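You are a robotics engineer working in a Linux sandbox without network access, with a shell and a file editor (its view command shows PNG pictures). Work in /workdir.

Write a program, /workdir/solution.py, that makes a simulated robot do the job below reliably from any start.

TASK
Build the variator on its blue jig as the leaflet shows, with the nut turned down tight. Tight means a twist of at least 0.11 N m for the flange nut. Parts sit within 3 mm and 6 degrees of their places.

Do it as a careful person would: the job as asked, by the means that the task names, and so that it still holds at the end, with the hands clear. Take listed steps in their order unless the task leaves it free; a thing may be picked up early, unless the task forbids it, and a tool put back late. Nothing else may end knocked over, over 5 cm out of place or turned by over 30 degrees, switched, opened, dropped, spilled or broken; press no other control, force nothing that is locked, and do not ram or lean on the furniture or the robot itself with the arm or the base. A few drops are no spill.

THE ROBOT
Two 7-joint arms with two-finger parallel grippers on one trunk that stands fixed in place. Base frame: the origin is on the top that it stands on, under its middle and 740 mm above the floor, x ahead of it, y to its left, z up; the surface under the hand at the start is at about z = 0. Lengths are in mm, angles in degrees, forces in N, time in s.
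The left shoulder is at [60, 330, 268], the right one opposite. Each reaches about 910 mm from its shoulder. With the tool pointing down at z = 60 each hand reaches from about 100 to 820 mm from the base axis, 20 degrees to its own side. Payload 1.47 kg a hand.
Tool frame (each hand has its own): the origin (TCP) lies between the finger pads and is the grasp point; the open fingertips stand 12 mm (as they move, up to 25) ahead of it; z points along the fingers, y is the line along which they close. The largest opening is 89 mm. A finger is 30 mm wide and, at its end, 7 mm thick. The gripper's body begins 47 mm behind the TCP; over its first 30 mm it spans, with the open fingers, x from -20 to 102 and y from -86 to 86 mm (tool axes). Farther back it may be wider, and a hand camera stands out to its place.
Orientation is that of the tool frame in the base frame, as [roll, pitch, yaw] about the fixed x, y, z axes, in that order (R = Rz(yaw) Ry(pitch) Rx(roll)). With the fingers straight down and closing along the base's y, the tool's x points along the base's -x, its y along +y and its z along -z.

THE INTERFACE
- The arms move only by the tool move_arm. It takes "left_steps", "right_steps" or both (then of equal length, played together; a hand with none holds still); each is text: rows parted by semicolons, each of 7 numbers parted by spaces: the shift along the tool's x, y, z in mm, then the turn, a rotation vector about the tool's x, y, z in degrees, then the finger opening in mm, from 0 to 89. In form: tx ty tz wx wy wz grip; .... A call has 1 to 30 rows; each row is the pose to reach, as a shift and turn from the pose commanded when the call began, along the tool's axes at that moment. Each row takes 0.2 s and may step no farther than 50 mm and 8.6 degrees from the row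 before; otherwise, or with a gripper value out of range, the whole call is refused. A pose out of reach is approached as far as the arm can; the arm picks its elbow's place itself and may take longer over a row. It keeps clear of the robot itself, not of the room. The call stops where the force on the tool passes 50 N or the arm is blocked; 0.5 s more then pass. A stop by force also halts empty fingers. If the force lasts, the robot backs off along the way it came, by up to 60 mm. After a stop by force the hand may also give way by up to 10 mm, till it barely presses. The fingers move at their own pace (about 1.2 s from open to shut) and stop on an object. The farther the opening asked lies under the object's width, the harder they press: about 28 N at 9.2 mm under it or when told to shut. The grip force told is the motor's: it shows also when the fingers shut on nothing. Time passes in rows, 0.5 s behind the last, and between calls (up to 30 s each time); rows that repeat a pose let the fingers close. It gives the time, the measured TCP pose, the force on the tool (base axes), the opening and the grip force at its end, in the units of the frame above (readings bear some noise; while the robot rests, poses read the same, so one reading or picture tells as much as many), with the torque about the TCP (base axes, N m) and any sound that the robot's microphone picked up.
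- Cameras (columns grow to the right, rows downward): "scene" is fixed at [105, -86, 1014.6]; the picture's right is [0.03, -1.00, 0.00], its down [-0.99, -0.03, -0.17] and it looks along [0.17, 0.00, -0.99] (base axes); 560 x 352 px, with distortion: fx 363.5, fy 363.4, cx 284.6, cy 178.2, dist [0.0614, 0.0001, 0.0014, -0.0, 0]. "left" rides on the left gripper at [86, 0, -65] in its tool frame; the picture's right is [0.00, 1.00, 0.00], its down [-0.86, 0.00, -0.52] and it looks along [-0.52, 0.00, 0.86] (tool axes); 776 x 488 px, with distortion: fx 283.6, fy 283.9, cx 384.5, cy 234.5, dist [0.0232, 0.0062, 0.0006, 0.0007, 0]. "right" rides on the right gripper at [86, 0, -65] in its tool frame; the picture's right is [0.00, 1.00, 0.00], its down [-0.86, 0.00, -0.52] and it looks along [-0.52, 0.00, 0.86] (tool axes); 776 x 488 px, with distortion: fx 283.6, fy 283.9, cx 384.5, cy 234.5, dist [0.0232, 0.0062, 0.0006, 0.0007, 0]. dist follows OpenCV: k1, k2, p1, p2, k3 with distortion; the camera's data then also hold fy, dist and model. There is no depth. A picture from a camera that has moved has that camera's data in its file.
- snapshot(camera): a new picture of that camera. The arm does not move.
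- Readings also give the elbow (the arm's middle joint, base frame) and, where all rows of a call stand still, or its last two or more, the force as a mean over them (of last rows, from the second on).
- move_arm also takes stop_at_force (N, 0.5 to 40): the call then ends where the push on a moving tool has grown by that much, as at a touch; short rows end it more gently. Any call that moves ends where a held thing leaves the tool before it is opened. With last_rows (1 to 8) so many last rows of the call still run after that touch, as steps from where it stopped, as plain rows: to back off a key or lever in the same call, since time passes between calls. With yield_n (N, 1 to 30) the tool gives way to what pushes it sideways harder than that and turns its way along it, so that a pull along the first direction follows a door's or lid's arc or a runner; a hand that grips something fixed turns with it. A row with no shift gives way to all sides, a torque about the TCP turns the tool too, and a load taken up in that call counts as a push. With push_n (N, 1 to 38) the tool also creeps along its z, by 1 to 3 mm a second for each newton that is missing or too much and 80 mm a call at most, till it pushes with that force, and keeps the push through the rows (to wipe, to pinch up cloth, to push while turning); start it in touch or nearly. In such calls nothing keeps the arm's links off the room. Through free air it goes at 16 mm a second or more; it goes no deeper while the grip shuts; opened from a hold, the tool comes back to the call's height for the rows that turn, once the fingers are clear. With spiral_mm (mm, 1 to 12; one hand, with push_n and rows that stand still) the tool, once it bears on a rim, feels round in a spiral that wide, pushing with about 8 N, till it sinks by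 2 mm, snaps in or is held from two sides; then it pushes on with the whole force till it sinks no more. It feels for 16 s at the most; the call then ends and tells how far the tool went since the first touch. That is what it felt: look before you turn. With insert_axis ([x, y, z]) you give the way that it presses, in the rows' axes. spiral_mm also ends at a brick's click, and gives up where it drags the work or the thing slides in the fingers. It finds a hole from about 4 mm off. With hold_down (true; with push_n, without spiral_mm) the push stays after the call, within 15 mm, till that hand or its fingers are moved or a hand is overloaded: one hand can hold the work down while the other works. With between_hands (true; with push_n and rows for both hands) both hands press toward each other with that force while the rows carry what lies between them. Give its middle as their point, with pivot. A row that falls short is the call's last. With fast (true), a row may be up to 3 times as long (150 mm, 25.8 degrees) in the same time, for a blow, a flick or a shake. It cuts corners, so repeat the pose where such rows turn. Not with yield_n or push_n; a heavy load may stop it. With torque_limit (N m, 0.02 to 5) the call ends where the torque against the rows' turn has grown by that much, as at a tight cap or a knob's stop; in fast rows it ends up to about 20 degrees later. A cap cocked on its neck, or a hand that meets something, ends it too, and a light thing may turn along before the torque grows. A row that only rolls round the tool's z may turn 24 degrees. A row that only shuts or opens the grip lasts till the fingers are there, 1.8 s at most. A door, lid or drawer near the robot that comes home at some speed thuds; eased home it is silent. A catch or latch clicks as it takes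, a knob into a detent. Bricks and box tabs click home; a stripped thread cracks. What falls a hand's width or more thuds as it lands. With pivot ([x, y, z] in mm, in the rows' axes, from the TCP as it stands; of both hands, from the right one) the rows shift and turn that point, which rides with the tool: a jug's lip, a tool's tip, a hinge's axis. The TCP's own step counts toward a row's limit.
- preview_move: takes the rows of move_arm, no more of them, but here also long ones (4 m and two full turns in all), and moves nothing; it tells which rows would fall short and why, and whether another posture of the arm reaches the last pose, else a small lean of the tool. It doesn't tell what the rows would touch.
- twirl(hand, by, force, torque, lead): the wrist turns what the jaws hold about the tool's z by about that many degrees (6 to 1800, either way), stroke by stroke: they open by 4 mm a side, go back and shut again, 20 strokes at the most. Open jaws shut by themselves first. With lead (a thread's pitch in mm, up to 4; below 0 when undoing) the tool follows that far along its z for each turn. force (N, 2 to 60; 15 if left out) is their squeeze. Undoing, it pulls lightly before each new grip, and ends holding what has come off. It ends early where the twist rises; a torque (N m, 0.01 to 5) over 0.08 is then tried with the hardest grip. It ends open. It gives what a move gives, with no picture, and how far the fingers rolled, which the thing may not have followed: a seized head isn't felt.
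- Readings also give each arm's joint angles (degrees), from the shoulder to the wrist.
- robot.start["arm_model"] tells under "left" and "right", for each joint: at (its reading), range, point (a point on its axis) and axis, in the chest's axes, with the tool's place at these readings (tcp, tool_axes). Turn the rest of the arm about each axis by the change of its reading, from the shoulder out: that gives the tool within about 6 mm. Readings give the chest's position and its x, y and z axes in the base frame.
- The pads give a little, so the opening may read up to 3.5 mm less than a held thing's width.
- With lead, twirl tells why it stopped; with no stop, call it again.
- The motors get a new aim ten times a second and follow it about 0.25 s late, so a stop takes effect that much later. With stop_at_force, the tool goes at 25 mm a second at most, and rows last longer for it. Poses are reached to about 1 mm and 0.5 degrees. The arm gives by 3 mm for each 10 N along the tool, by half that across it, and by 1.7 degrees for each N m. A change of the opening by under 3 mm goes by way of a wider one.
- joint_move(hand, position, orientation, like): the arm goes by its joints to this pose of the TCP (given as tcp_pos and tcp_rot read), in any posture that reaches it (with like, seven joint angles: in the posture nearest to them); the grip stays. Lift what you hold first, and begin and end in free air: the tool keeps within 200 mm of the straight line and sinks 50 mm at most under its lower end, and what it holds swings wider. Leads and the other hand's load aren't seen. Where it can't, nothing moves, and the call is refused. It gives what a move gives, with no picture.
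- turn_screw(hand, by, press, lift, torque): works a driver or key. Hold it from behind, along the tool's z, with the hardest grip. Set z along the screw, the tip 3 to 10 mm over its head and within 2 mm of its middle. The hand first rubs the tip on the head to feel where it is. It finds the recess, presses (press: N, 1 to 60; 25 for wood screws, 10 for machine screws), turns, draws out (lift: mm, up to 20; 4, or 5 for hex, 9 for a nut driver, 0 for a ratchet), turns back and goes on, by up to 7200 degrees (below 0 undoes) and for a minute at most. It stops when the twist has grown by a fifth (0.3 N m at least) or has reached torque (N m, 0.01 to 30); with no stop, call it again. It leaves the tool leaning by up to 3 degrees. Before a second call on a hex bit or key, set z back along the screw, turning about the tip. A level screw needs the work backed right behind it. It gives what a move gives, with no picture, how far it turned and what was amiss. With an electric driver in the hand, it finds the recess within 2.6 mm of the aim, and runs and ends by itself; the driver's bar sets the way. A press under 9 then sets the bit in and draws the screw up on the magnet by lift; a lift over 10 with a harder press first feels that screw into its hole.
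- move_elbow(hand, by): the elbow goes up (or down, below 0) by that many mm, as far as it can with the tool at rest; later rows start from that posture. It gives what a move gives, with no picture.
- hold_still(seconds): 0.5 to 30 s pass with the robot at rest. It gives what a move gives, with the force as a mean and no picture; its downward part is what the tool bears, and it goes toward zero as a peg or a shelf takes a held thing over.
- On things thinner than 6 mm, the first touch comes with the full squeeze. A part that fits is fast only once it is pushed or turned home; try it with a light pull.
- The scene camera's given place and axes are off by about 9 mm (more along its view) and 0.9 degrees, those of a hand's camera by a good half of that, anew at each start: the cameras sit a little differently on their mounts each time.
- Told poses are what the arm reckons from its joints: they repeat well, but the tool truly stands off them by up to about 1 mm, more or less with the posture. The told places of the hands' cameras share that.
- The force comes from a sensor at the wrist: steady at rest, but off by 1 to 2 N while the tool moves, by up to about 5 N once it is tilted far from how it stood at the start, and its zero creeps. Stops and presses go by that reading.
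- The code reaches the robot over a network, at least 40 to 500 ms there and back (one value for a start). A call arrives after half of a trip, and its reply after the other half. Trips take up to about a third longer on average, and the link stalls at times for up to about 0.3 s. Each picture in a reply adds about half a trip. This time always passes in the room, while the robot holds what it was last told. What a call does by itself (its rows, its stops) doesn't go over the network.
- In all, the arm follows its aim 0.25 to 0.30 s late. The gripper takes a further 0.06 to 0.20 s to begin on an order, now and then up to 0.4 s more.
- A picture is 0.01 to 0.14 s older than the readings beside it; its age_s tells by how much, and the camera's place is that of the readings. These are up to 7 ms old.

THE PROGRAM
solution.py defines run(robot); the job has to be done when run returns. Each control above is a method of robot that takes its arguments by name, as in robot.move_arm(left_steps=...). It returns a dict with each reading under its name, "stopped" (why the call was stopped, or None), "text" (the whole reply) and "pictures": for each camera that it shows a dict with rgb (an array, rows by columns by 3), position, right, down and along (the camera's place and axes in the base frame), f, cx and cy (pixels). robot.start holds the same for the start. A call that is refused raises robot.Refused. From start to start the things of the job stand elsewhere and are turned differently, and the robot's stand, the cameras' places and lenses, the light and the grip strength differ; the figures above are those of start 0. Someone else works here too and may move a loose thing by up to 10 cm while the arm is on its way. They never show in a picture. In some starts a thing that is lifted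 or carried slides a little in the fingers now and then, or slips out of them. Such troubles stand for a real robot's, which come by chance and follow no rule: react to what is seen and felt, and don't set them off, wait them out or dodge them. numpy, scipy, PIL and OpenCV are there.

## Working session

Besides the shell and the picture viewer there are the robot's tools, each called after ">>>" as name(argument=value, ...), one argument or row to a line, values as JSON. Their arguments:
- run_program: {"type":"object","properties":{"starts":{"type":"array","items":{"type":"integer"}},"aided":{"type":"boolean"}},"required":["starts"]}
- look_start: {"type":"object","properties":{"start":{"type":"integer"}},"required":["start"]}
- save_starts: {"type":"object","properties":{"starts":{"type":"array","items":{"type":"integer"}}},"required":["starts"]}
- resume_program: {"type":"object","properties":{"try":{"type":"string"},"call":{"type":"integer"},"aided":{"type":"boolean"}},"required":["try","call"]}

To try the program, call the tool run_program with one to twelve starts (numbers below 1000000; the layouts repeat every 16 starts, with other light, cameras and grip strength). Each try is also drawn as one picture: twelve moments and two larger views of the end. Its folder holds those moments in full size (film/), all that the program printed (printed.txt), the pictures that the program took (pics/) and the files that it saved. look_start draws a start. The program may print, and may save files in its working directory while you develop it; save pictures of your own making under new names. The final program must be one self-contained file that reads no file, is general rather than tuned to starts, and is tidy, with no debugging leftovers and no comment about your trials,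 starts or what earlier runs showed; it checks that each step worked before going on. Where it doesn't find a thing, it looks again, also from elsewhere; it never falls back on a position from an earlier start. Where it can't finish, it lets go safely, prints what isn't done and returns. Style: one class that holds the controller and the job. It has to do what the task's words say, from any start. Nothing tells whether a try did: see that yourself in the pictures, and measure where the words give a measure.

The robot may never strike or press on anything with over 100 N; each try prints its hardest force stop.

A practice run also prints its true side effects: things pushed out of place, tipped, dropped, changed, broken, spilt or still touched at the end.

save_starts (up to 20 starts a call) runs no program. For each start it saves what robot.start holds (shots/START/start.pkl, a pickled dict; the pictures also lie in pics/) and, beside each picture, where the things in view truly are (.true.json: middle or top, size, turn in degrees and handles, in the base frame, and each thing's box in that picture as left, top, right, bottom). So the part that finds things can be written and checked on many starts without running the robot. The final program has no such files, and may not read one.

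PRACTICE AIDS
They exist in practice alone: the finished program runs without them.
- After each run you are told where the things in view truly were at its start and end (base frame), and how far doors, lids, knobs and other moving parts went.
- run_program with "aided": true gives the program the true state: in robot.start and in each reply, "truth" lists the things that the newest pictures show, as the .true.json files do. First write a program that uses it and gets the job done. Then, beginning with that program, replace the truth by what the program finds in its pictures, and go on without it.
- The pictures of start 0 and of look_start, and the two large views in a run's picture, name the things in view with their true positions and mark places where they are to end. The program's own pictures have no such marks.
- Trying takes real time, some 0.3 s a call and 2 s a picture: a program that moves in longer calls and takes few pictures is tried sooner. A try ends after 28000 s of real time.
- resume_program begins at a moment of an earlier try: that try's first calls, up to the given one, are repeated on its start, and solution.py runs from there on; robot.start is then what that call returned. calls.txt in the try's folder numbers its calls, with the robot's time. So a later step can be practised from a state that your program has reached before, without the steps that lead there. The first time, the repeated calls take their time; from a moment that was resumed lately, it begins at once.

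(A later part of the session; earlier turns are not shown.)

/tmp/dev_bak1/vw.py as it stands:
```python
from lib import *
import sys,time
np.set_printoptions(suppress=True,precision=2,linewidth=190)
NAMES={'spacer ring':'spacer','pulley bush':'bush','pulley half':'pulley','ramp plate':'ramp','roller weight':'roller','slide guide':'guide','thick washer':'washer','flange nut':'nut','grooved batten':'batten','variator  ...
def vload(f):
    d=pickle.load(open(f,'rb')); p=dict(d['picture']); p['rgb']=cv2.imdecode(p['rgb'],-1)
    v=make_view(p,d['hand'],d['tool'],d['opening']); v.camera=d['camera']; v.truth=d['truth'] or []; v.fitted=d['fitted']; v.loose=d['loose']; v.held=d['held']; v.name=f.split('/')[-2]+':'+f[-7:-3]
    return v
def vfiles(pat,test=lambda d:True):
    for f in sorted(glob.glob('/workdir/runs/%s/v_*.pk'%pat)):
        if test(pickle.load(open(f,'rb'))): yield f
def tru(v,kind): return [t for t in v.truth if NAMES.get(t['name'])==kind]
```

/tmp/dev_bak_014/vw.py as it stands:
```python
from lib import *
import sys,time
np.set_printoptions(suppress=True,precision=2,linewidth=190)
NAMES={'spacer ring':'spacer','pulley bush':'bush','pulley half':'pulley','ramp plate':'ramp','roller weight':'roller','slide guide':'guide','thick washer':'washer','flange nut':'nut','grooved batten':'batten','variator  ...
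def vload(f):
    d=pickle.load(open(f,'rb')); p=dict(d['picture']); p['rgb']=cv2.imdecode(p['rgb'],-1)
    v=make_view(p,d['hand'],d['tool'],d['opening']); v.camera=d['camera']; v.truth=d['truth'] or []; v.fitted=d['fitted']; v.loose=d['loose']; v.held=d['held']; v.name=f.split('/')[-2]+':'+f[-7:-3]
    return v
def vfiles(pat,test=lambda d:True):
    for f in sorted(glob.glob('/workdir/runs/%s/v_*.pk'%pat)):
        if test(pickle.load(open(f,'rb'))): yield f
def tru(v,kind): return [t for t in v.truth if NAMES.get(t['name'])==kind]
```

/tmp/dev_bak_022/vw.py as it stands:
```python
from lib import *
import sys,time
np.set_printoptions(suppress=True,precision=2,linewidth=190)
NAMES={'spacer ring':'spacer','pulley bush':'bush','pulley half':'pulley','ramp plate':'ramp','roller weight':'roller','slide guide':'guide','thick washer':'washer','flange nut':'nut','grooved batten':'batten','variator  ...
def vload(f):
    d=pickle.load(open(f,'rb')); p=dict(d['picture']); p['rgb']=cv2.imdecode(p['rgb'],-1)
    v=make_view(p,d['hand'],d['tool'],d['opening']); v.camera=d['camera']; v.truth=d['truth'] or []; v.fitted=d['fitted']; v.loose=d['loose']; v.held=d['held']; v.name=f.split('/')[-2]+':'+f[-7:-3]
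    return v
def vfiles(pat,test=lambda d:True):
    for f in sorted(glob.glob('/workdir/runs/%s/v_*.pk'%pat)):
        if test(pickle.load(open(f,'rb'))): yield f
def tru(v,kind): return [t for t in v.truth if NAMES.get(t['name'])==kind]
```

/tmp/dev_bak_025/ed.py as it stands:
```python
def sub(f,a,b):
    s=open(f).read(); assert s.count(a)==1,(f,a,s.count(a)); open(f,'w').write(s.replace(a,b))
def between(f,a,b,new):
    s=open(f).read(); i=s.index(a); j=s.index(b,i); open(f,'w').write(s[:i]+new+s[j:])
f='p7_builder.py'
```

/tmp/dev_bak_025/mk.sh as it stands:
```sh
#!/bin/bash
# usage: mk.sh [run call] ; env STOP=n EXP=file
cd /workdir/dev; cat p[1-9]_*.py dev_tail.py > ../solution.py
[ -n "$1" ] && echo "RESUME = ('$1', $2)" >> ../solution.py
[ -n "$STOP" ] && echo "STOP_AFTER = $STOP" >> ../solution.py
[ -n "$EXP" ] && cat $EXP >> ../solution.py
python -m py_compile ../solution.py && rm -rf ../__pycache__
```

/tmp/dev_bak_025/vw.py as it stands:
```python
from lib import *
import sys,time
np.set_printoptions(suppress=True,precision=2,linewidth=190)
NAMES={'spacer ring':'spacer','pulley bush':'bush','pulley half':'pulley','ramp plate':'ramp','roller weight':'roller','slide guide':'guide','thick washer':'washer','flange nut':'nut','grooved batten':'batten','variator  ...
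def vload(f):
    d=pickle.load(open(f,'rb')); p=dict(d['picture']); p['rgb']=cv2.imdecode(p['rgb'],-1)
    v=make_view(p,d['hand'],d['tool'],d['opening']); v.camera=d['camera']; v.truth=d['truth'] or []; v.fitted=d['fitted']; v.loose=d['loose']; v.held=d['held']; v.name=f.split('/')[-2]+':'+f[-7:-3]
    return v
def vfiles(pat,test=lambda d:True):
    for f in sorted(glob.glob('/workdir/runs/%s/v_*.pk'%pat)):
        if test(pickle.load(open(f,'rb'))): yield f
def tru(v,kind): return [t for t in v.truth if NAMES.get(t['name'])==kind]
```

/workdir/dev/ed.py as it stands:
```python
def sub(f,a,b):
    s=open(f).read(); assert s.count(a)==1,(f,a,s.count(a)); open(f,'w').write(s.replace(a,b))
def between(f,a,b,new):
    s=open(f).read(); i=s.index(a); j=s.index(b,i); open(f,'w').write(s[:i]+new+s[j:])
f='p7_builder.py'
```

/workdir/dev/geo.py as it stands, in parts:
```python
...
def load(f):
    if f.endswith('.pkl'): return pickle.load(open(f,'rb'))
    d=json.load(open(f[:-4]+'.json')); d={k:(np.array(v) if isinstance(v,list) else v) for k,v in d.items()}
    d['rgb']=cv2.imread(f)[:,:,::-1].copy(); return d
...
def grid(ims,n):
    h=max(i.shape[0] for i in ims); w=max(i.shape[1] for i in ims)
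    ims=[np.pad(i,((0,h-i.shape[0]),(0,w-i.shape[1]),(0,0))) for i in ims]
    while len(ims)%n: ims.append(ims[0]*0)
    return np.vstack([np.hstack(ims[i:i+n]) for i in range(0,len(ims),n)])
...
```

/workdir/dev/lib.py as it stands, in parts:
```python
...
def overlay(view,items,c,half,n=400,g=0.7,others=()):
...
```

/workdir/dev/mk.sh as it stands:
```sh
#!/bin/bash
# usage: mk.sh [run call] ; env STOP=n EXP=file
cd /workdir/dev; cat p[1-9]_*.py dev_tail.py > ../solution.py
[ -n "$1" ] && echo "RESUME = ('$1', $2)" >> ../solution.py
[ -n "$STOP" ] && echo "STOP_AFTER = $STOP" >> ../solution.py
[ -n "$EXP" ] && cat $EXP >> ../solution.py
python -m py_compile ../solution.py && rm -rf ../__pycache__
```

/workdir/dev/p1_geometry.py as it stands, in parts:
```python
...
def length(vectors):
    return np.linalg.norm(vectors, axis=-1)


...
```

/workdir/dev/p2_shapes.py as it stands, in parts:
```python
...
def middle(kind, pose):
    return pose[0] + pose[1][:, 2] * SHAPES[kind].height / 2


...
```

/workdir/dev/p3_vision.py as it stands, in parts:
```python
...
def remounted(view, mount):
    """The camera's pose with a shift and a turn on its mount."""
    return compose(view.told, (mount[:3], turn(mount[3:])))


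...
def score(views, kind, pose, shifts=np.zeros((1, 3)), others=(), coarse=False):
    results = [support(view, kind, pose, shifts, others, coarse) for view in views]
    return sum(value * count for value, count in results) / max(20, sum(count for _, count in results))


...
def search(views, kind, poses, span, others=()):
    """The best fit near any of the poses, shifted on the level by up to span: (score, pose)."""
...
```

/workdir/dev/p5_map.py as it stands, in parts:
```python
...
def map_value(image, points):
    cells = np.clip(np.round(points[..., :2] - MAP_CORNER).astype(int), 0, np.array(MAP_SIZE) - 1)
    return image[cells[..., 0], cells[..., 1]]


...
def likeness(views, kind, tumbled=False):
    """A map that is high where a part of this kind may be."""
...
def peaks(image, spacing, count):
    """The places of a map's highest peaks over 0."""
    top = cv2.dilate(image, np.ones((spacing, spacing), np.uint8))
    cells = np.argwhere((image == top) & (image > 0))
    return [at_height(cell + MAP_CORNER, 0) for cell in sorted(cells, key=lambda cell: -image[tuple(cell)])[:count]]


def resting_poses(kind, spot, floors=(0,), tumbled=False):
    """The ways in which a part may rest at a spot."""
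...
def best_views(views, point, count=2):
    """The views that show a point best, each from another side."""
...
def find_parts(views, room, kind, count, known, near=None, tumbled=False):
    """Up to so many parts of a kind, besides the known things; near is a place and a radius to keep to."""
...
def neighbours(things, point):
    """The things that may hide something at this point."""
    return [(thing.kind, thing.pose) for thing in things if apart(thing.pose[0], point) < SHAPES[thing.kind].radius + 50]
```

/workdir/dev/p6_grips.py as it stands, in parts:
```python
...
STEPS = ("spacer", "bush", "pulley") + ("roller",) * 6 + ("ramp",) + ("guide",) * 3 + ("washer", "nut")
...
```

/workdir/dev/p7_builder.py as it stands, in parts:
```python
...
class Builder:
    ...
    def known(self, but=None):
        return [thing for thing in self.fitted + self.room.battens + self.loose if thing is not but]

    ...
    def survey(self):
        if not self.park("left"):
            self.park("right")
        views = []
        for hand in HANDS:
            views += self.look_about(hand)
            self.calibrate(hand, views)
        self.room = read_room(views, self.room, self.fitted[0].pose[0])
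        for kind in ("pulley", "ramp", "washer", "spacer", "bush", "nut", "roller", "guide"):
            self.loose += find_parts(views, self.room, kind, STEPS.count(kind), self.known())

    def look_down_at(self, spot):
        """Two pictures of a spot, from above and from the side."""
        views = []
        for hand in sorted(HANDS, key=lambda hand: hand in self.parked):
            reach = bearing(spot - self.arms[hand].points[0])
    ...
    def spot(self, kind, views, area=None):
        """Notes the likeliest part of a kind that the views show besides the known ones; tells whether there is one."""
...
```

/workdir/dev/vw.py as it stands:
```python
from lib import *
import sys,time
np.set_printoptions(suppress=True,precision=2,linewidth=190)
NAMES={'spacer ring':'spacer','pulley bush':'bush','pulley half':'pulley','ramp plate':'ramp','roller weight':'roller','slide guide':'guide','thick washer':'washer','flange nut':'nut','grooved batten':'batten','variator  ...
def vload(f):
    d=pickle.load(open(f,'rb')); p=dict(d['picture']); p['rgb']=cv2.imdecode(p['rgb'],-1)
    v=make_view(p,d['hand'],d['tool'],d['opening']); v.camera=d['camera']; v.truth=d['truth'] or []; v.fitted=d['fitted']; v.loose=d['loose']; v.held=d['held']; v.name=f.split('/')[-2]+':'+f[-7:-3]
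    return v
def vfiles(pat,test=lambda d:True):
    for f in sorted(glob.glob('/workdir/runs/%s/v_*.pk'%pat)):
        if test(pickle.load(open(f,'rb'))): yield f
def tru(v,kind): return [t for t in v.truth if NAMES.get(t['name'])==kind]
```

```bash
cd /workdir/dev; ls ../runs | tr '\n' ' '; cat > cen.py <<'E'
from vw import *
def survey_views(run):
    n0=min(int(f.split('_')[-1][:-3]) for f in glob.glob(run+'/state_*.pk')); st=pickle.load(open(run+'/state_%d.pk'%n0,'rb'))
    V=[vload(f) for f in sorted(glob.glob(run+'/v_*.pk')) if int(f[-7:-3])<=n0]
    for v in V: v.camera=remounted(v,st['mounts'][v.hand])
    return V,st
if __name__=='__main__':
  runs=[r for p in sys.argv[2:] for r in sorted(glob.glob('/workdir/runs/'+p))][int(sys.argv[1])::2]
  for run in runs:
    V,st=survey_views(run); room=st['room']; known=st['fitted']+room.battens; loose=[]
    T={}
    for v in V:
        for t in v.truth: T.setdefault((NAMES.get(t['name']),tuple(np.round(np.array(t['centre'])/6))),t)
    for kind in ("pulley", "ramp", "washer", "spacer", "bush", "nut", "roller", "guide"):
        loose+=find_parts(V,room,kind,STEPS.count(kind),known+loose)
    out=[]
    for p in loose:
        c=middle(p.kind,p.pose); ts=[t for (k,_),t in T.items() if k==p.kind]; t=min(ts,key=lambda t:length(t['centre']-c)); d=t['centre']-c
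        if length(d)>2.8 or abs(d[2])>1.4: out.append('%s %s off %s m%.2f'%(p.kind,c,d,p.merit))
    print(run[-11:],len(loose),[k for k in set(STEPS) if sum(p.kind==k for p in loose)<STEPS.count(k)],'minmerit roller %.2f'%min(p.merit for p in loose if p.kind=='roller'),out,flush=True)
E
export OMP_NUM_THREADS=1; python cen.py 0 '022*' '025*' > o0.txt 2>&1 & python cen.py 1 '022*' '025*' > o1.txt 2>&1; wait; cat o0.txt o1.txt
```

```text
002_start0 003_start0 010_start0 011_start0 012_start0 013_start0 013_start10 013_start2 013_start8 014_start1 014_start11 014_start12 014_start13 014_start14 014_start15 014_start3 014_start4 014_start5 014_start6 014_start7 014_start9 020_start1 021_start12 021_start14 021_start15 021_start18 021_start5 021_start6 021_start7 021_start9 022_start12 022_start14 022_start15 022_start18 022_start29 022_start6 022_start7 022_start9 023_start18 024_start18 025_start33 025_start34 025_start35 025_start36 025_start37 025_start41 025_start6 025_start7 022_start12 15 [] minmerit roller 0.58 []
022_start15 15 [] minmerit roller 0.61 []
022_start29 15 [] minmerit roller 0.54 ['roller [ 351.46 -237.9    17.  ] off [-0.46 -0.1   3.  ] m0.55']
/022_start7 15 [] minmerit roller 0.56 []
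025_start33 15 [] minmerit roller 0.54 []
025_start35 15 [] minmerit roller 0.59 []
025_start37 15 [] minmerit roller 0.59 []
/025_start6 15 [] minmerit roller 0.64 []
022_start14 15 [] minmerit roller 0.55 []
022_start18 15 [] minmerit roller 0.63 []
/022_start6 15 [] minmerit roller 0.65 []
/022_start9 14 ['spacer'] minmerit roller 0.47 ['roller [ 201.68 -153.31    9.  ] off [2.32 0.31 6.  ] m0.47']
025_start34 15 [] minmerit roller 0.64 []
025_start36 15 [] minmerit roller 0.51 []
025_start41 15 [] minmerit roller 0.64 []
/025_start7 15 [] minmerit roller 0.62 []
```

```bash
cd /workdir/dev; python - <<'E'
from cen import *
V,st=survey_views('/workdir/runs/022_start9')
for p in st['loose']:
    if p.kind in('spacer','roller'): print(p.kind,middle(p.kind,p.pose),p.merit)
print([(t['name'],t['centre']) for t in V[1].truth if NAMES.get(t['name']) in('spacer','roller')])
E
grep "PLAN\|SEEK" ../runs/022_start9/log.txt | head
```

```text
spacer [ 193.54 -159.05    3.  ] 0.5365252146249372
roller [389.78 -90.7    9.  ] 1.2457084809534045
roller [ 202.62 -151.61   15.  ] 1.2447044349018723
roller [ 329.81 -195.2     9.  ] 1.2255085234618455
roller [182.76  -9.72   9.  ] 1.1943171181737078
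roller [401.1 -28.1   9. ] 1.094554794428169
roller [447.59 -35.88   9.  ] 1.078414265883103
[('spacer ring', [194.0, -160.0, 3.0]), ('roller weight', [182.0, -10.0, 9.0]), ('roller weight', [204.0, -153.0, 15.0]), ('roller weight', [448.0, -37.0, 9.0]), ('roller weight', [402.0, -29.0, 9.0]), ('roller weight', [391.0, -91.0, 9.0]), ('roller weight', [331.0, -196.0, 9.0])]
40 80s PLAN roller table_goals left 13.25 [204.02 -149.30 45.16] 58.84 -25.00
61 132s PLAN spacer seat_goals left 15.60 [193.54 -159.05 25.84] 105.00 -0.00
81 163s PLAN bush seat_goals left 2.72 [430.85 76.79 49.39] 165.00 -0.00
101 193s PLAN pulley seat_goals left 7.86 [181.22 133.52 40.64] 143.10 -0.00
121 224s PLAN roller seat_goals left 7.66 [445.71 -33.93 39.16] 133.83 -25.00
142 256s PLAN roller seat_goals left 10.82 [180.07 -9.89 39.16] -176.35 -25.00
164 291s PLAN roller seat_goals left 12.06 [321.71 94.97 39.16] 179.90 -25.00
186 325s PLAN roller seat_goals left 15.04 [398.74 -29.42 39.16] -150.77 -25.00
214 370s SEEK roller 2 [261.04 -0.12 16.00] [0.78 -0.63 0.00] 0.50
214 370s PLAN roller seat_goals right 13.97 [393.87 -87.49 38.84] -141.95 -10.00
```

```bash
cd /workdir/dev; python - <<'E'
from cen import *
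V,st=survey_views('/workdir/runs/022_start9')
room=st['room']; known=st['fitted']+room.battens; loose=[]
for kind in ("pulley", "ramp", "washer", "spacer", "bush", "nut", "roller", "guide"):
    loose+=find_parts(V,room,kind,STEPS.count(kind),known+loose)
c=np.array([194,-160,3.]); f=likeness(V,'spacer')*room.table
print([(s,map_value(f,s)) for s in peaks(f,9,12)])
near=best_views(V,c)
for o in ([],neighbours(loose,c)):
    m,p=search(near,'spacer',resting_poses('spacer',c),3,o); print(m,p[0],[score([v],'spacer',p,others=o) for v in near])
print([(middle('spacer',p.pose),p.merit) for t in (0,1) for p in find_parts(V,room,'spacer',1,known+loose,None,t)])
cv2.imwrite('a.png',grid([overlay(v,[('spacer',p)],c,40,360) for v in best_views(V,c,4)],4)[:,:,::-1])
E
```

```text
[(array([450., 224.,   0.]), np.float64(0.45377835631370544)), (array([445., 229.,   0.]), np.float64(0.4508889615535736)), (array([177., 135.,   0.]), np.float64(0.4457263648509979)), (array([304., -45.,   0.]), np.float64(0.40165993571281433)), (array([ 485., -181.,    0.]), np.float64(0.3937755525112152)), (array([ 472., -108.,    0.]), np.float64(0.37944135069847107)), (array([298., -40.,   0.]), np.float64(0.3784346282482147)), (array([ 311., -143.,    0.]), np.float64(0.35991165041923523)), (array([ 201., -155.,    0.]), np.float64(0.35954800248146057)), (array([256., 371.,   0.]), np.float64(0.3590833842754364)), (array([494.,  16.,   0.]), np.float64(0.35167619585990906)), (array([431.,  75.,   0.]), np.float64(0.3372250497341156))]
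0.51659014797572 [ 193.66 -159.12    0.  ] [array([0.5]), array([0.53])]
0.6726476592515516 [ 193.66 -159.12    0.  ] [array([0.69]), array([0.66])]
[(array([ 193.47, -159.11,    3.  ]), np.float64(0.6815827972835109))]
```

View /workdir/dev/a.png

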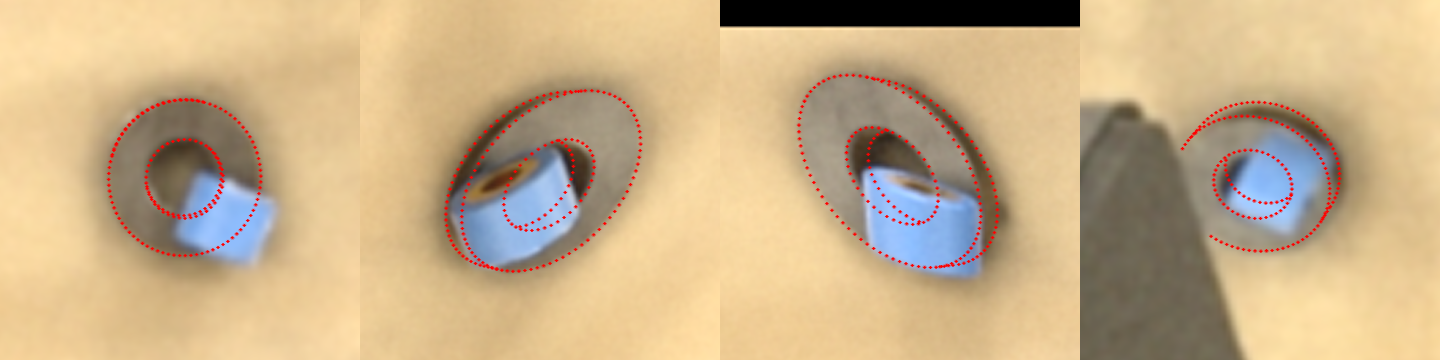

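```bash
cd /workdir/dev; python - <<'E'
from ed import *
sub(f,'''            self.loose += find_parts(views, self.room, kind, STEPS.count(kind), self.known())
''','''            self.loose += find_parts(views, self.room, kind, STEPS.count(kind), self.known())
        covered = [kind for kind in sorted(set(STEPS) - {part.kind for part in self.loose}) if self.spot(kind, views)]
        if covered:
            self.loose = [part for part in self.loose if part.kind != "roller"]
            self.loose += find_parts(views, self.room, "roller", STEPS.count("roller"), self.known())
''')
E
./mk.sh; cat fake.py | head -30
```

```text
# kinematic dry run without the simulator
import sys,pickle,numpy as np
src=open('/workdir/solution.py').read(); G={}; exec(src,G)
class R:
    class Refused(Exception): pass
    def __init__(s,n): s.start=pickle.load(open(f'/workdir/shots/{n}/start.pkl','rb')); s.r=dict(s.start); s.r['stopped']=None
    def joint_move(s,hand,position,orientation,like):
        s.r=dict(s.r); s.r[hand+'_tcp_pos']=position; s.r[hand+'_tcp_rot']=orientation; s.r[hand+'_joint angles']=like
        if V: print('  ',hand,np.round(position),np.round(like))
        return s.r
G['Builder'].look=lambda s,h,n:None
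for n in range(16):
    V=n==1
    G['rough_jig']=lambda v:(1,np.array([(300,-144,8),(250,5,8)][n%2],float))
    print(n); G['run'](R(n))
```

>>> run_program(
  starts=[33,36,37,42,43,44,45,46],
  aided=true,
)

```text
start 33: the program ran to its end; ended at 890 s after 547 calls; force stops 0; side effects: none; picture: runs/026_start33/film.png
truly, at the start (base frame, mm): spacer ring middle [197.0, -294.0, 3.0], turned 86.0 degrees; pulley bush middle [383.0, -44.0, 20.0], turned 125.0 degrees; pulley half middle [445.0, -141.0, 17.0], turned -161.0 degrees; ramp plate middle [355.0, 173.0, 11.0], turned 81.0 degrees; roller weight middle [436.0, -493.0, 9.0], turned 13.0 degrees; roller weight middle [287.0, -98.0, 17.0], turned 64.0 degrees; roller weight middle [406.0, -266.0, 9.0], turned 134.0 degrees; roller weight middle [463.0, -428.0, 7.0], turned -120.0 degrees; roller weight middle [295.0, -241.0, 9.0], turned 97.0 degrees; roller weight middle [397.0, 47.0, 9.0], turned 178.0 degrees; slide guide middle [396.0, -324.0, 9.0], turned -90.0 degrees; slide guide middle [162.0, -175.0, 9.0], turned -111.0 degrees; slide guide middle [192.0, -82.0, 9.0], turned -64.0 degrees; thick washer middle [186.0, 32.0, 2.0], turned 110.0 degrees; variator leaflet middle [639.0, -145.0, 133.0], turned -90.0 degrees; grooved batten middle [338.0, -410.0, 7.0], turned -88.0 degrees
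truly, at the end (base frame, mm): pulley half middle [301.0, -145.0, 39.0], turned 136.0 degrees; ramp plate middle [300.0, -144.0, 54.0], turned 16.0 degrees; slide guide middle [327.0, -117.0, 49.0], turned 46.0 degrees; slide guide middle [265.0, -136.0, 49.0], turned 164.0 degrees; slide guide middle [311.0, -181.0, 49.0], turned -73.0 degrees; thick washer middle [301.0, -145.0, 67.0], turned 129.0 degrees; flange nut middle [697.0, 218.0, 11.0], turned 88.0 degrees; reed valve middle [420.0, 375.0, 31.0], turned -90.0 degrees; head washer middle [350.0, 374.0, 15.0], turned -90.0 degrees; head washer middle [310.0, 374.0, 15.0], turned -90.0 degrees; sleeve nut middle [350.0, 328.0, 18.0], turned -39.0 degrees; sleeve nut middle [310.0, 328.0, 18.0], turned -56.0 degrees; head washer middle [270.0, 374.0, 15.0], turned -90.0 degrees; short spark plug middle [419.0, 295.0, 45.0], turned -90.0 degrees; sleeve nut middle [270.0, 328.0, 18.0], turned -73.0 degrees; head washer middle [230.0, 374.0, 15.0], turned -90.0 degrees
52 114s LOST roller [287.50 -95.39 81.84] 1.50
54 116s SEEK roller 0
59 123s SEEK roller 2 [271.73 -123.87 17.00] [0.90 -0.44 0.00] 0.62 [271.73 -123.88 17.00] [0.90 -0.44 0.00] 0.62
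107 207s LOST spacer [265.80 65.75 63.93] 23.20
109 209s SEEK spacer 0
113 213s SEEK spacer 2 [260.72 70.20 3.00] [0.00 0.00 1.00] 0.70 [260.71 70.21 3.00] [0.00 0.00 1.00] 0.70
400 639s REFUSED right [20 -80 40 176 32 89 -47] [141.88 -227.70 122.72]
482 763s JM right [104 29 -75 103 18 51 90] [102 22 -62 82 18 66 119] stopped (right hand): the held thing left the tool; the commanded pose is now the measured
485 769s LOST nut [186.42 -228.03 64.33] 7.10
487 771s SEEK nut 0
495 783s SEEK nut 2
519 832s SEEK nut 8
544 881s SEEK nut 8
Stopped: no nut is found. Not done: nut.
fitted 14 t 889.5 calls 546 MB 307

start 36: the program ran to its end; ended at 822 s after 395 calls; force stops 0; side effects: none; picture: runs/026_start36/film.png
truly, at the start (base frame, mm): spacer ring middle [345.0, 88.0, 3.0], turned 46.0 degrees; pulley bush middle [162.0, -1.0, 20.0], turned -135.0 degrees; pulley half middle [447.0, -37.0, 17.0], turned -145.0 degrees; ramp plate middle [382.0, 200.0, 11.0], turned 93.0 degrees; roller weight middle [219.0, 57.0, 9.0], turned -153.0 degrees; roller weight middle [169.0, -57.0, 9.0], turned 48.0 degrees; roller weight middle [262.0, -187.0, 9.0], turned -155.0 degrees; roller weight middle [278.0, -19.0, 17.0], turned 9.0 degrees; roller weight middle [223.0, 5.0, 9.0], turned 128.0 degrees; roller weight middle [215.0, -66.0, 9.0], turned 69.0 degrees; slide guide middle [368.0, -373.0, 9.0], turned -34.0 degrees; slide guide middle [357.0, -137.0, 9.0], turned 109.0 degrees; slide guide middle [225.0, -178.0, 9.0], turned 23.0 degrees; thick washer middle [129.0, 110.0, 2.0], turned 127.0 degrees; flange nut middle [506.0, -383.0, 7.0], turned -114.0 degrees; grooved batten middle [340.0, -280.0, 7.0], turned -90.0 degrees
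truly, at the end (base frame, mm): pulley bush middle [300.0, -45.0, 42.0], turned -116.0 degrees; pulley half middle [300.0, -45.0, 38.0], turned -84.0 degrees; ramp plate middle [300.0, -44.0, 54.0], turned 36.0 degrees; slide guide middle [315.0, -11.0, 49.0], turned 66.0 degrees; slide guide middle [322.0, -75.0, 49.0], turned -54.0 degrees; slide guide middle [263.0, -48.0, 49.0], turned -173.0 degrees; thick washer middle [301.0, -45.0, 67.0], turned 122.0 degrees; flange nut middle [300.0, -45.0, 75.0], turned -112.0 degrees; short spark plug middle [420.0, 395.0, 45.0], turned -90.0 degrees; sleeve nut middle [350.0, 428.0, 18.0], turned -39.0 degrees; sleeve nut middle [310.0, 428.0, 18.0], turned -56.0 degrees; plug cap middle [320.0, 355.0, 18.0], turned -90.0 degrees; sleeve nut middle [270.0, 428.0, 18.0], turned -73.0 degrees; reed valve middle [420.0, 475.0, 31.0], turned -90.0 degrees; head washer middle [350.0, 474.0, 15.0], turned -90.0 degrees; head washer middle [310.0, 474.0, 15.0], turned -90.0 degrees
143 263s REPLAN roller
327 555s REFUSED right [16 -79 40 178 40 81 -4] [169.95 -200.54 120.50]
The variator is built and its nut is tight.
fitted 15 t 822.0 calls 394 MB 307

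start 37: the program ran to its end; ended at 924 s after 411 calls; force stops 0; side effects: none; picture: runs/026_start37/film.png
truly, at the start (base frame, mm): spacer ring middle [282.0, 24.0, 3.0], turned -137.0 degrees; pulley bush middle [399.0, -204.0, 20.0], turned -51.0 degrees; pulley half middle [115.0, 109.0, 17.0], turned 173.0 degrees; ramp plate middle [460.0, 42.0, 11.0], turned 20.0 degrees; roller weight middle [471.0, -431.0, 9.0], turned -108.0 degrees; roller weight middle [244.0, -213.0, 9.0], turned -5.0 degrees; roller weight middle [385.0, -403.0, 9.0], turned 158.0 degrees; roller weight middle [370.0, -16.0, 9.0], turned 70.0 degrees; roller weight middle [217.0, -248.0, 9.0], turned 28.0 degrees; roller weight middle [421.0, -301.0, 9.0], turned 47.0 degrees; slide guide middle [215.0, -136.0, 9.0], turned 71.0 degrees; slide guide middle [498.0, -216.0, 9.0], turned -33.0 degrees; slide guide middle [446.0, -242.0, 9.0], turned 97.0 degrees; thick washer middle [133.0, -143.0, 2.0], turned 120.0 degrees; flange nut middle [503.0, -43.0, 7.0], turned -6.0 degrees; grooved batten middle [243.0, -430.0, 7.0], turned -64.0 degrees
truly, at the end (base frame, mm): pulley half middle [299.0, -144.0, 38.0], turned 154.0 degrees; ramp plate middle [300.0, -144.0, 54.0], turned 33.0 degrees; slide guide middle [150.0, -128.0, 6.0], turned 8.0 degrees; slide guide middle [321.0, -175.0, 49.0], turned -57.0 degrees; slide guide middle [316.0, -111.0, 49.0], turned 63.0 degrees; thick washer middle [300.0, -145.0, 67.0], turned 30.0 degrees; flange nut middle [300.0, -145.0, 75.0], turned -8.0 degrees; reed valve middle [420.0, 375.0, 31.0], turned -90.0 degrees; head washer middle [310.0, 374.0, 15.0], turned -90.0 degrees; head washer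 middle [350.0, 374.0, 15.0], turned -90.0 degrees; sleeve nut middle [310.0, 328.0, 18.0], turned -56.0 degrees; sleeve nut middle [350.0, 328.0, 18.0], turned -39.0 degrees; head washer middle [270.0, 374.0, 15.0], turned -90.0 degrees; short spark plug middle [420.0, 295.0, 45.0], turned -90.0 degrees; sleeve nut middle [270.0, 328.0, 18.0], turned -73.0 degrees; head washer middle [230.0, 374.0, 15.0], turned -90.0 degrees
50 121s JM left [67 10 0 123 -0 47 37] [65 11 2 123 -0 47 37] stopped (left hand): the held thing left the tool; the commanded pose is now the measured one
50 121s LOST spacer [267.84 -32.17 64.02] 21.60
52 124s SEEK spacer 0
56 130s SEEK spacer 2 [203.40 -118.88 3.00] [0.00 0.00 1.00] 0.75 [203.40 -118.88 3.00] [0.00 0.00 1.00] 0.75
72 171s SPIRAL spacer -3.35
328 620s SEEK guide 1
334 633s SEEK guide 2
347 662s BLOCKED [-0.19 -0.42 10.22]
357 678s BLOCKED [-0.42 0.05 10.00]
367 696s BLOCKED [0.21 0.02 10.15]
Stopped: the nut does not turn down tight. Not done: nut.
fitted 14 t 923.6 calls 411 MB 307

start 42: the program ran to its end; ended at 713 s after 364 calls; force stops 0; side effects: none; picture: runs/026_start42/film.png
truly, at the start (base frame, mm): spacer ring middle [320.0, 98.0, 3.0], turned -31.0 degrees; pulley bush middle [192.0, 17.0, 20.0], turned 37.0 degrees; pulley half middle [228.0, 203.0, 17.0], turned -179.0 degrees; ramp plate middle [401.0, 290.0, 11.0], turned 69.0 degrees; roller weight middle [381.0, -76.0, 9.0], turned -4.0 degrees; roller weight middle [195.0, -41.0, 9.0], turned -48.0 degrees; roller weight middle [256.0, 90.0, 9.0], turned 22.0 degrees; roller weight middle [333.0, -386.0, 9.0], turned 119.0 degrees; roller weight middle [259.0, -205.0, 9.0], turned -105.0 degrees; roller weight middle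 [396.0, -171.0, 9.0], turned 166.0 degrees; slide guide middle [502.0, 28.0, 9.0], turned -177.0 degrees; slide guide middle [417.0, 53.0, 9.0], turned 72.0 degrees; slide guide middle [413.0, -394.0, 9.0], turned 122.0 degrees; thick washer middle [339.0, -153.0, 2.0], turned 113.0 degrees; flange nut middle [501.0, -101.0, 7.0], turned -140.0 degrees; variator leaflet middle [639.0, -45.0, 133.0], turned -90.0 degrees
truly, at the end (base frame, mm): pulley half middle [300.0, -45.0, 38.0], turned 149.0 degrees; ramp plate middle [300.0, -44.0, 54.0], turned 30.0 degrees; slide guide middle [262.0, -44.0, 49.0], turned 180.0 degrees; slide guide middle [318.0, -77.0, 49.0], turned -61.0 degrees; slide guide middle [319.0, -12.0, 49.0], turned 60.0 degrees; thick washer middle [300.0, -44.0, 67.0], turned 122.0 degrees; flange nut middle [300.0, -45.0, 75.0], turned 139.0 degrees; short spark plug middle [420.0, 395.0, 45.0], turned -90.0 degrees; plug cap middle [320.0, 355.0, 18.0], turned -90.0 degrees; reed valve middle [420.0, 475.0, 31.0], turned -90.0 degrees; inlet stub middle [250.0, 355.0, 15.0], turned -90.0 degrees; sleeve nut middle [230.0, 428.0, 18.0], turned -90.0 degrees; plug holder middle [420.0, 436.0, 17.0], turned -90.0 degrees; nut board middle [290.0, 450.0, 7.0], turned -90.0 degrees; grooved batten middle [340.0, -280.0, 7.0], turned -90.0 degrees
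The variator is built and its nut is tight.
fitted 15 t 713.0 calls 364 MB 307

start 43: the program ran to its end; ended at 797 s after 365 calls; force stops 0; side effects: none; picture: runs/026_start43/film.png
truly, at the start (base frame, mm): spacer ring middle [394.0, -102.0, 3.0], turned 42.0 degrees; pulley bush middle [233.0, 57.0, 20.0], turned -75.0 degrees; pulley half middle [182.0, 172.0, 17.0], turned -115.0 degrees; ramp plate middle [420.0, 149.0, 11.0], turned -16.0 degrees; roller weight middle [371.0, -215.0, 9.0], turned 151.0 degrees; roller weight middle [491.0, -118.0, 9.0], turned -4.0 degrees; roller weight middle [197.0, -68.0, 9.0], turned 114.0 degrees; roller weight middle [130.0, -218.0, 9.0], turned 55.0 degrees; roller weight middle [130.0, -110.0, 9.0], turned 179.0 degrees; roller weight middle [323.0, -219.0, 9.0], turned 48.0 degrees; slide guide middle [290.0, 46.0, 9.0], turned -43.0 degrees; slide guide middle [443.0, -65.0, 9.0], turned 58.0 degrees; slide guide middle [196.0, 29.0, 9.0], turned -113.0 degrees; thick washer middle [491.0, -18.0, 2.0], turned 170.0 degrees; flange nut middle [273.0, -140.0, 7.0], turned 176.0 degrees; grooved batten middle [340.0, -280.0, 7.0], turned -90.0 degrees
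truly, at the end (base frame, mm): pulley half middle [300.0, -45.0, 38.0], turned 153.0 degrees; ramp plate middle [299.0, -45.0, 54.0], turned 34.0 degrees; slide guide middle [321.0, -77.0, 49.0], turned -56.0 degrees; slide guide middle [317.0, -12.0, 49.0], turned 63.0 degrees; slide guide middle [263.0, -48.0, 49.0], turned -178.0 degrees; thick washer middle [300.0, -45.0, 67.0], turned 180.0 degrees; flange nut middle [300.0, -45.0, 75.0], turned 167.0 degrees; inlet stub middle [250.0, 355.0, 15.0], turned -90.0 degrees; grooved batten middle [340.0, -280.0, 7.0], turned -90.0 degrees
The variator is built and its nut is tight.
fitted 15 t 796.4 calls 365 MB 307

start 44: the program ran to its end; ended at 1062 s after 502 calls; force stops 0; side effects: none; picture: runs/026_start44/film.png
truly, at the start (base frame, mm): spacer ring middle [233.0, -179.0, 3.0], turned 93.0 degrees; pulley bush middle [368.0, 88.0, 20.0], turned -16.0 degrees; pulley half middle [294.0, 261.0, 17.0], turned -174.0 degrees; ramp plate middle [450.0, -145.0, 11.0], turned 7.0 degrees; roller weight middle [250.0, 60.0, 9.0], turned 138.0 degrees; roller weight middle [209.0, -36.0, 9.0], turned -160.0 degrees; roller weight middle [229.0, -99.0, 9.0], turned 73.0 degrees; roller weight middle [385.0, -56.0, 9.0], turned -180.0 degrees; roller weight middle [313.0, -25.0, 17.0], turned -40.0 degrees; roller weight middle [476.0, 1.0, 9.0], turned 58.0 degrees; slide guide middle [180.0, -340.0, 9.0], turned 115.0 degrees; slide guide middle [421.0, -432.0, 9.0], turned -36.0 degrees; thick washer middle [312.0, -226.0, 2.0], turned -13.0 degrees; flange nut middle [488.0, -271.0, 7.0], turned 115.0 degrees; variator leaflet middle [619.0, 73.0, 133.0], turned -90.0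 degrees; grooved batten middle [340.0, -280.0, 7.0], turned -90.0 degrees
truly, at the end (base frame, mm): pulley bush middle [300.0, -45.0, 42.0], turned 0.0 degrees; pulley half middle [299.0, -45.0, 39.0], turned 148.0 degrees; ramp plate middle [450.0, -145.0, 11.0], turned 7.0 degrees; roller weight middle [322.0, -60.0, 37.0], turned 148.0 degrees; roller weight middle [322.0, -33.0, 37.0], turned -150.0 degrees; roller weight middle [298.0, -71.0, 37.0], turned 86.0 degrees; roller weight middle [277.0, -31.0, 37.0], turned -33.0 degrees; roller weight middle [300.0, -20.0, 37.0], turned 89.0 degrees; slide guide middle [180.0, -340.0, 9.0], turned 115.0 degrees; slide guide middle [421.0, -432.0, 9.0], turned -36.0 degrees; slide guide middle [166.0, -14.0, 9.0], turned -173.0 degrees; thick washer middle [312.0, -226.0, 2.0], turned -13.0 degrees; flange nut middle [488.0, -271.0, 7.0], turned 115.0 degrees; short spark plug middle [420.0, 395.0, 45.0], turned -90.0 degrees; sleeve nut middle [310.0, 428.0, 18.0], turned -56.0 degrees; sleeve nut middle [350.0, 428.0, 18.0], turned -39.0 degrees
48 112s SEEK roller 1
52 119s SEEK roller 2
77 166s SEEK roller 9
94 215s SPIRAL spacer 8.49
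94 215s JAM spacer
101 240s SPIRAL spacer 7.73
101 240s JAM spacer
108 264s SPIRAL spacer 8.04
108 264s JAM spacer
133 321s SPIRAL spacer 8.10
133 321s JAM spacer
140 346s SPIRAL spacer 8.16
140 346s JAM spacer
147 370s SPIRAL spacer 7.80
147 370s JAM spacer
172 426s SPIRAL spacer 8.34
172 426s JAM spacer
179 439s SPIRAL spacer 8.33
179 439s JAM spacer
186 463s SPIRAL spacer 8.69
186 463s JAM spacer
211 523s SPIRAL spacer 8.88
211 523s JAM spacer
218 547s SPIRAL spacer 8.15
218 547s JAM spacer
225 560s SPIRAL spacer 8.37
225 560s JAM spacer
250 618s SPIRAL spacer 7.85
250 618s JAM spacer
257 642s SPIRAL spacer 8.55
257 642s JAM spacer
264 665s SPIRAL spacer 9.02
264 665s JAM spacer
289 726s SPIRAL spacer 3.12
289 726s JAM spacer
423 930s NOT SEATED roller
501 1056s SEEK roller 10
Stopped: no roller is found. Not done: roller, ramp, guide, guide, guide, washer, nut.
fitted 8 t 1061.9 calls 502 MB 307

start 45: the program ran to its end; ended at 865 s after 412 calls; force stops 0; side effects: none; picture: runs/026_start45/film.png
truly, at the start (base frame, mm): spacer ring middle [244.0, -135.0, 3.0], turned 137.0 degrees; pulley bush middle [125.0, 159.0, 20.0], turned -110.0 degrees; pulley half middle [383.0, -67.0, 17.0], turned -173.0 degrees; ramp plate middle [394.0, 191.0, 11.0], turned 164.0 degrees; roller weight middle [355.0, -162.0, 9.0], turned -108.0 degrees; roller weight middle [119.0, 34.0, 9.0], turned 33.0 degrees; roller weight middle [351.0, -238.0, 20.0], turned -74.0 degrees; roller weight middle [410.0, -167.0, 9.0], turned -138.0 degrees; roller weight middle [104.0, -99.0, 9.0], turned -145.0 degrees; roller weight middle [173.0, -120.0, 9.0], turned -23.0 degrees; slide guide middle [70.0, -168.0, 9.0], turned 174.0 degrees; slide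 guide middle [194.0, -82.0, 9.0], turned 103.0 degrees; slide guide middle [199.0, 123.0, 9.0], turned 40.0 degrees; thick washer middle [270.0, 134.0, 2.0], turned 153.0 degrees; flange nut middle [486.0, -315.0, 7.0], turned -156.0 degrees; grooved batten middle [289.0, -234.0, 7.0], turned -94.0 degrees
truly, at the end (base frame, mm): pulley bush middle [250.0, 5.0, 42.0], turned -39.0 degrees; pulley half middle [250.0, 5.0, 38.0], turned 152.0 degrees; ramp plate middle [250.0, 4.0, 54.0], turned 152.0 degrees; slide guide middle [269.0, -27.0, 49.0], turned -58.0 degrees; slide guide middle [212.0, 3.0, 49.0], turned -178.0 degrees; slide guide middle [268.0, 37.0, 49.0], turned 62.0 degrees; thick washer middle [250.0, 5.0, 67.0], turned 126.0 degrees; flange nut middle [250.0, 5.0, 75.0], turned -119.0 degrees; short spark plug middle [370.0, 445.0, 45.0], turned -90.0 degrees; plug cap middle [270.0, 405.0, 18.0], turned -90.0 degrees; sleeve nut middle [300.0, 478.0, 18.0], turned -39.0 degrees; reed valve middle [370.0, 525.0, 31.0], turned -90.0 degrees; sleeve nut middle [260.0, 478.0, 18.0], turned -56.0 degrees; plug holder middle [370.0, 486.0, 17.0], turned -90.0 degrees; head washer middle [300.0, 524.0, 15.0], turned -90.0 degrees; sleeve nut middle [220.0, 478.0, 18.0], turned -73.0 degrees
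The variator is built and its nut is tight.
fitted 15 t 865.3 calls 412 MB 308

start 46: the program ran to its end; ended at 1070 s after 492 calls; force stops 0; side effects: none; picture: runs/026_start46/film.png
truly, at the start (base frame, mm): spacer ring middle [283.0, -203.0, 3.0], turned 119.0 degrees; pulley bush middle [327.0, 106.0, 20.0], turned 30.0 degrees; pulley half middle [122.0, 167.0, 17.0], turned 4.0 degrees; ramp plate middle [409.0, 260.0, 11.0], turned 97.0 degrees; roller weight middle [324.0, -26.0, 17.0], turned -43.0 degrees; roller weight middle [196.0, -294.0, 9.0], turned 129.0 degrees; roller weight middle [250.0, 64.0, 9.0], turned -168.0 degrees; roller weight middle [509.0, -313.0, 9.0], turned 38.0 degrees; roller weight middle [331.0, -345.0, 9.0], turned -114.0 degrees; roller weight middle [353.0, 57.0, 9.0], turned 98.0 degrees; slide guide middle [223.0, 17.0, 9.0], turned 18.0 degrees; slide guide middle [393.0, 6.0, 9.0], turned -32.0 degrees; slide guide middle [365.0, -394.0, 9.0], turned 14.0 degrees; thick washer middle [398.0, -61.0, 2.0], turned 154.0 degrees; flange nut middle [469.0, 29.0, 7.0], turned -71.0 degrees; grooved batten middle [340.0, -280.0, 7.0], turned -90.0 degrees
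truly, at the end (base frame, mm): pulley half middle [301.0, -45.0, 38.0], turned -85.0 degrees; ramp plate middle [300.0, -44.0, 54.0], turned 35.0 degrees; slide guide middle [317.0, -11.0, 49.0], turned 65.0 degrees; slide guide middle [323.0, -76.0, 49.0], turned -55.0 degrees; slide guide middle [264.0, -48.0, 49.0], turned -173.0 degrees; thick washer middle [300.0, -44.0, 67.0], turned -139.0 degrees; flange nut middle [300.0, -45.0, 75.0], turned -113.0 degrees; short spark plug middle [420.0, 395.0, 45.0], turned -90.0 degrees; sleeve nut middle [350.0, 428.0, 18.0], turned -39.0 degrees; plug cap middle [320.0, 355.0, 18.0], turned -90.0 degrees; reed valve middle [420.0, 475.0, 31.0], turned -90.0 degrees; inlet stub middle [250.0, 355.0, 15.0], turned -90.0 degrees; plug holder middle [420.0, 436.0, 17.0], turned -90.0 degrees; nut board middle [290.0, 450.0, 7.0], turned -90.0 degrees; grooved batten middle [340.0, -280.0, 7.0], turned -90.0 degrees
44 115s REPLAN roller
379 719s JAM guide
399 748s JAM guide
425 793s MISSED 15.70
428 797s SEEK washer 0
432 803s SEEK washer 2 [400.99 -68.25 2.30] [0.00 0.00 1.00] 0.94 [400.99 -68.24 2.30] [0.00 0.00 1.00] 0.94
441 822s MISSED 15.70
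444 827s SEEK washer 0
448 833s SEEK washer 2 [400.22 -73.53 2.30] [0.00 0.00 1.00] 0.95 [400.22 -73.55 2.30] [0.00 0.00 1.00] 0.95
The variator is built and its nut is tight.
fitted 15 t 1069.3 calls 492 MB 307
```

```bash
cd /workdir/runs; sed -n '/^32[0-9] /,$p' 026_start37/log.txt | grep -v " mv \| jm " | cut -c1-175; echo; grep -v " mv \| jm " 026_start44/log.txt | sed -n 1,14p | cut -c1-170;  sed -n '/^41[0-9] /,/^426/p' 026_start46/log.txt | cut -c1-150
```

```text
324 608s base pulley [299.86 -143.84 22.35] [-0.07 0.06 -0.18] -173.83 0.80
324 608s seated guide [321.17 -174.58 49.35] 0.94 -55.89 0.52
324 608s checkpoint 12
324 608s PLAN guide table_goals right 10.22 [214.48 -135.46 36.94] -18.40 -0.00
327 618s sight guide [220.20 -137.42 9.00] 59.27 0.05
328 620s SEEK guide 1
328 620s no way right [185.74 -171.69 154.96] 0
334 633s SEEK guide 2
338 641s base pulley [299.97 -143.45 22.42] [0.11 0.39 0.08] -174.72 0.89
338 641s seated guide [265.42 -144.97 49.42] 3.31 -176.45 0.65
338 641s checkpoint 13
338 641s PLAN washer seat_goals left 31.31 [133.40 -142.62 26.12] 105.00 -0.00
342 650s sight washer [132.36 -143.49 2.30] -10.00 0.85
345 658s sight washer [132.39 -143.48 2.56] -20.00 0.74
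347 662s BLOCKED [-0.19 -0.42 10.22]
349 665s PLAN washer seat_goals left 29.73 [132.39 -143.48 26.38] -170.00 -0.00
350 667s no way left [73.31 -153.90 120.50] 0
350 667s no way left [102.85 -148.69 120.50] 0
352 669s sight washer [132.39 -144.12 2.56] -10.00 0.73
355 674s sight washer [132.22 -143.85 2.78] 0.00 0.54
357 678s BLOCKED [-0.42 0.05 10.00]
359 682s PLAN washer seat_goals left 29.65 [132.22 -143.85 26.60] 135.00 -0.00
362 685s sight washer [132.05 -143.63 2.78] 10.00 0.83
365 692s sight washer [132.09 -143.62 2.53] 0.00 0.69
367 696s BLOCKED [0.21 0.02 10.15]
369 699s PLAN washer seat_goals left 30.82 [132.09 -143.62 26.35] -150.00 -0.00
370 701s no way left [80.12 -173.62 120.50] 0
370 701s no way left [106.10 -158.62 120.50] 0
372 704s sight washer [132.04 -143.80 2.53] 0.00 0.84
375 709s sight washer [132.02 -143.71 2.64] -10.00 0.73
382 720s hold [-0.83 0.16 0.36] [0.00 0.00 -0.00] 0.81
382 720s base ramp [299.14 -144.97 44.53] [-1.35 -0.70 -0.07] 63.53 0.71
384 725s short washer 0 0 -1.15
389 731s seated washer [299.83 -145.78 67.83] 1.07 118.53 0.79
389 731s checkpoint 14
389 731s PLAN nut seat_goals left 10.41 [502.55 -43.34 28.99] 110.65 -0.00
392 736s sight nut [502.64 -43.14 6.50] 53.00 0.73
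395 743s sight nut [502.77 -43.13 6.48] 53.18 0.69
402 755s hold [-0.95 0.74 0.05] [0.00 -0.00 -0.15] 0.77
402 755s base ramp [299.17 -145.04 44.28] [0.03 -0.07 -0.25] 63.57 0.71
404 759s short nut 0 0 -1.14
405 822s twirl [299.90 -144.90 102.50] 5.10 1110.00 None
406 882s twirl [299.90 -145.60 101.20] 3.80 900.00 None
407 906s twirl [300.40 -144.80 101.50] 4.10 132.00 the twist at the wrist rose to the torque asked for
408 918s twirl [300.20 -144.90 101.40] 4.00 1.00 the twist at the wrist rose to the torque asked for

40 76s checkpoint 0
40 76s PLAN roller table_goals left 24.47 [312.89 -24.46 35.00] 57.55 -0.00
43 103s sight roller [312.36 -25.71 17.00] 139.58 0.68
46 109s sight roller [312.31 -25.63 16.94] 139.38 0.36
48 112s SEEK roller 1
52 119s SEEK roller 2
77 166s SEEK roller 9
77 166s PLAN spacer seat_goals left 5.61 [233.41 -179.34 25.84] 105.00 -0.00
81 176s sight spacer [232.54 -179.19 3.00] 10.00 0.64
84 183s sight spacer [232.63 -179.20 2.58] 10.00 0.64
91 192s hold [-0.43 0.07 0.42] [-0.00 -0.00 0.00] 0.83
91 192s base jig [299.99 -45.63 -0.32] [-0.09 -0.13 -0.32] 0.00 0.76
93 198s short spacer 0 0 8.69
94 215s SPIRAL spacer 8.49
410 764s mv right [264.26 -49.40 86.30] [-0.36 -0.10 -0.90] [-0.50 0.00 0.10] 12.30 
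411 766s mv right [264.26 -49.40 75.80] [-0.56 0.60 -0.00] [-0.70 -0.20 2.30] 12.30 stopped in row 1 (right hand): the force on the tool changed by as
411 766s short guide 0 -0.60 1.47
412 767s mv right [264.26 -49.40 75.80] [-0.96 -0.00 -0.80] [-0.50 -0.50 0.30] 18.50 
413 769s mv right [264.26 -49.40 95.80] [-0.76 0.20 -0.20] [-0.60 -0.20 0.40] 18.50 
414 770s mv right [264.26 -49.40 120.50] [-1.26 -0.30 -0.60] [-0.20 -0.20 0.20] 18.50 
415 772s mv right [313.92 -43.53 120.50] [-0.32 -0.17 -0.30] [-0.60 -0.50 0.20] 69.70 
416 772s base pulley [302.99 -46.55 19.16] [0.21 0.58 -0.29] -178.30 0.72
416 772s seated guide [266.41 -49.19 46.16] 1.73 -176.71 0.54
416 772s checkpoint 13
416 772s PLAN washer seat_goals right 3.66 [397.36 -60.77 26.12] -150.00 -0.00
417 775s mv right [313.92 -43.53 120.50] [-0.42 -0.17 -0.40] [-0.50 -0.40 0.30] 36.70 
418 779s jm right [40 -9 0 146 0 43 10] [40 -9 0 146 -0 43 10] None
419 779s sight washer [397.44 -63.47 2.30] 10.00 0.93
420 783s mv right [397.44 -63.47 120.50] [-0.54 -0.33 -0.40] [-0.60 -0.50 0.20] 36.70 
421 787s mv right [397.44 -63.47 58.10] [-0.44 -0.03 0.20] [-0.20 -0.50 0.40] 36.70 
422 787s sight washer [397.39 -63.44 2.24] 10.00 0.52
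423 788s mv right [397.39 -63.44 58.04] [-0.49 -0.16 0.26] [-0.30 -0.50 0.30] 36.70 
424 791s mv right [397.39 -63.44 26.06] [-0.09 -0.16 0.04] [-0.50 -0.40 0.40] 36.70 
425 793s mv right [397.39 -63.44 26.06] [0.01 0.14 2.34] [-0.60 -0.60 0.60] 15.70 stopped in row 1 (right hand): the held thing left the tool; the com
425 793s MISSED 15.70
426 794s mv right [397.39 -63.44 26.06] [0.21 0.24 2.24] [-0.30 -0.30 0.20] 35.60 
```

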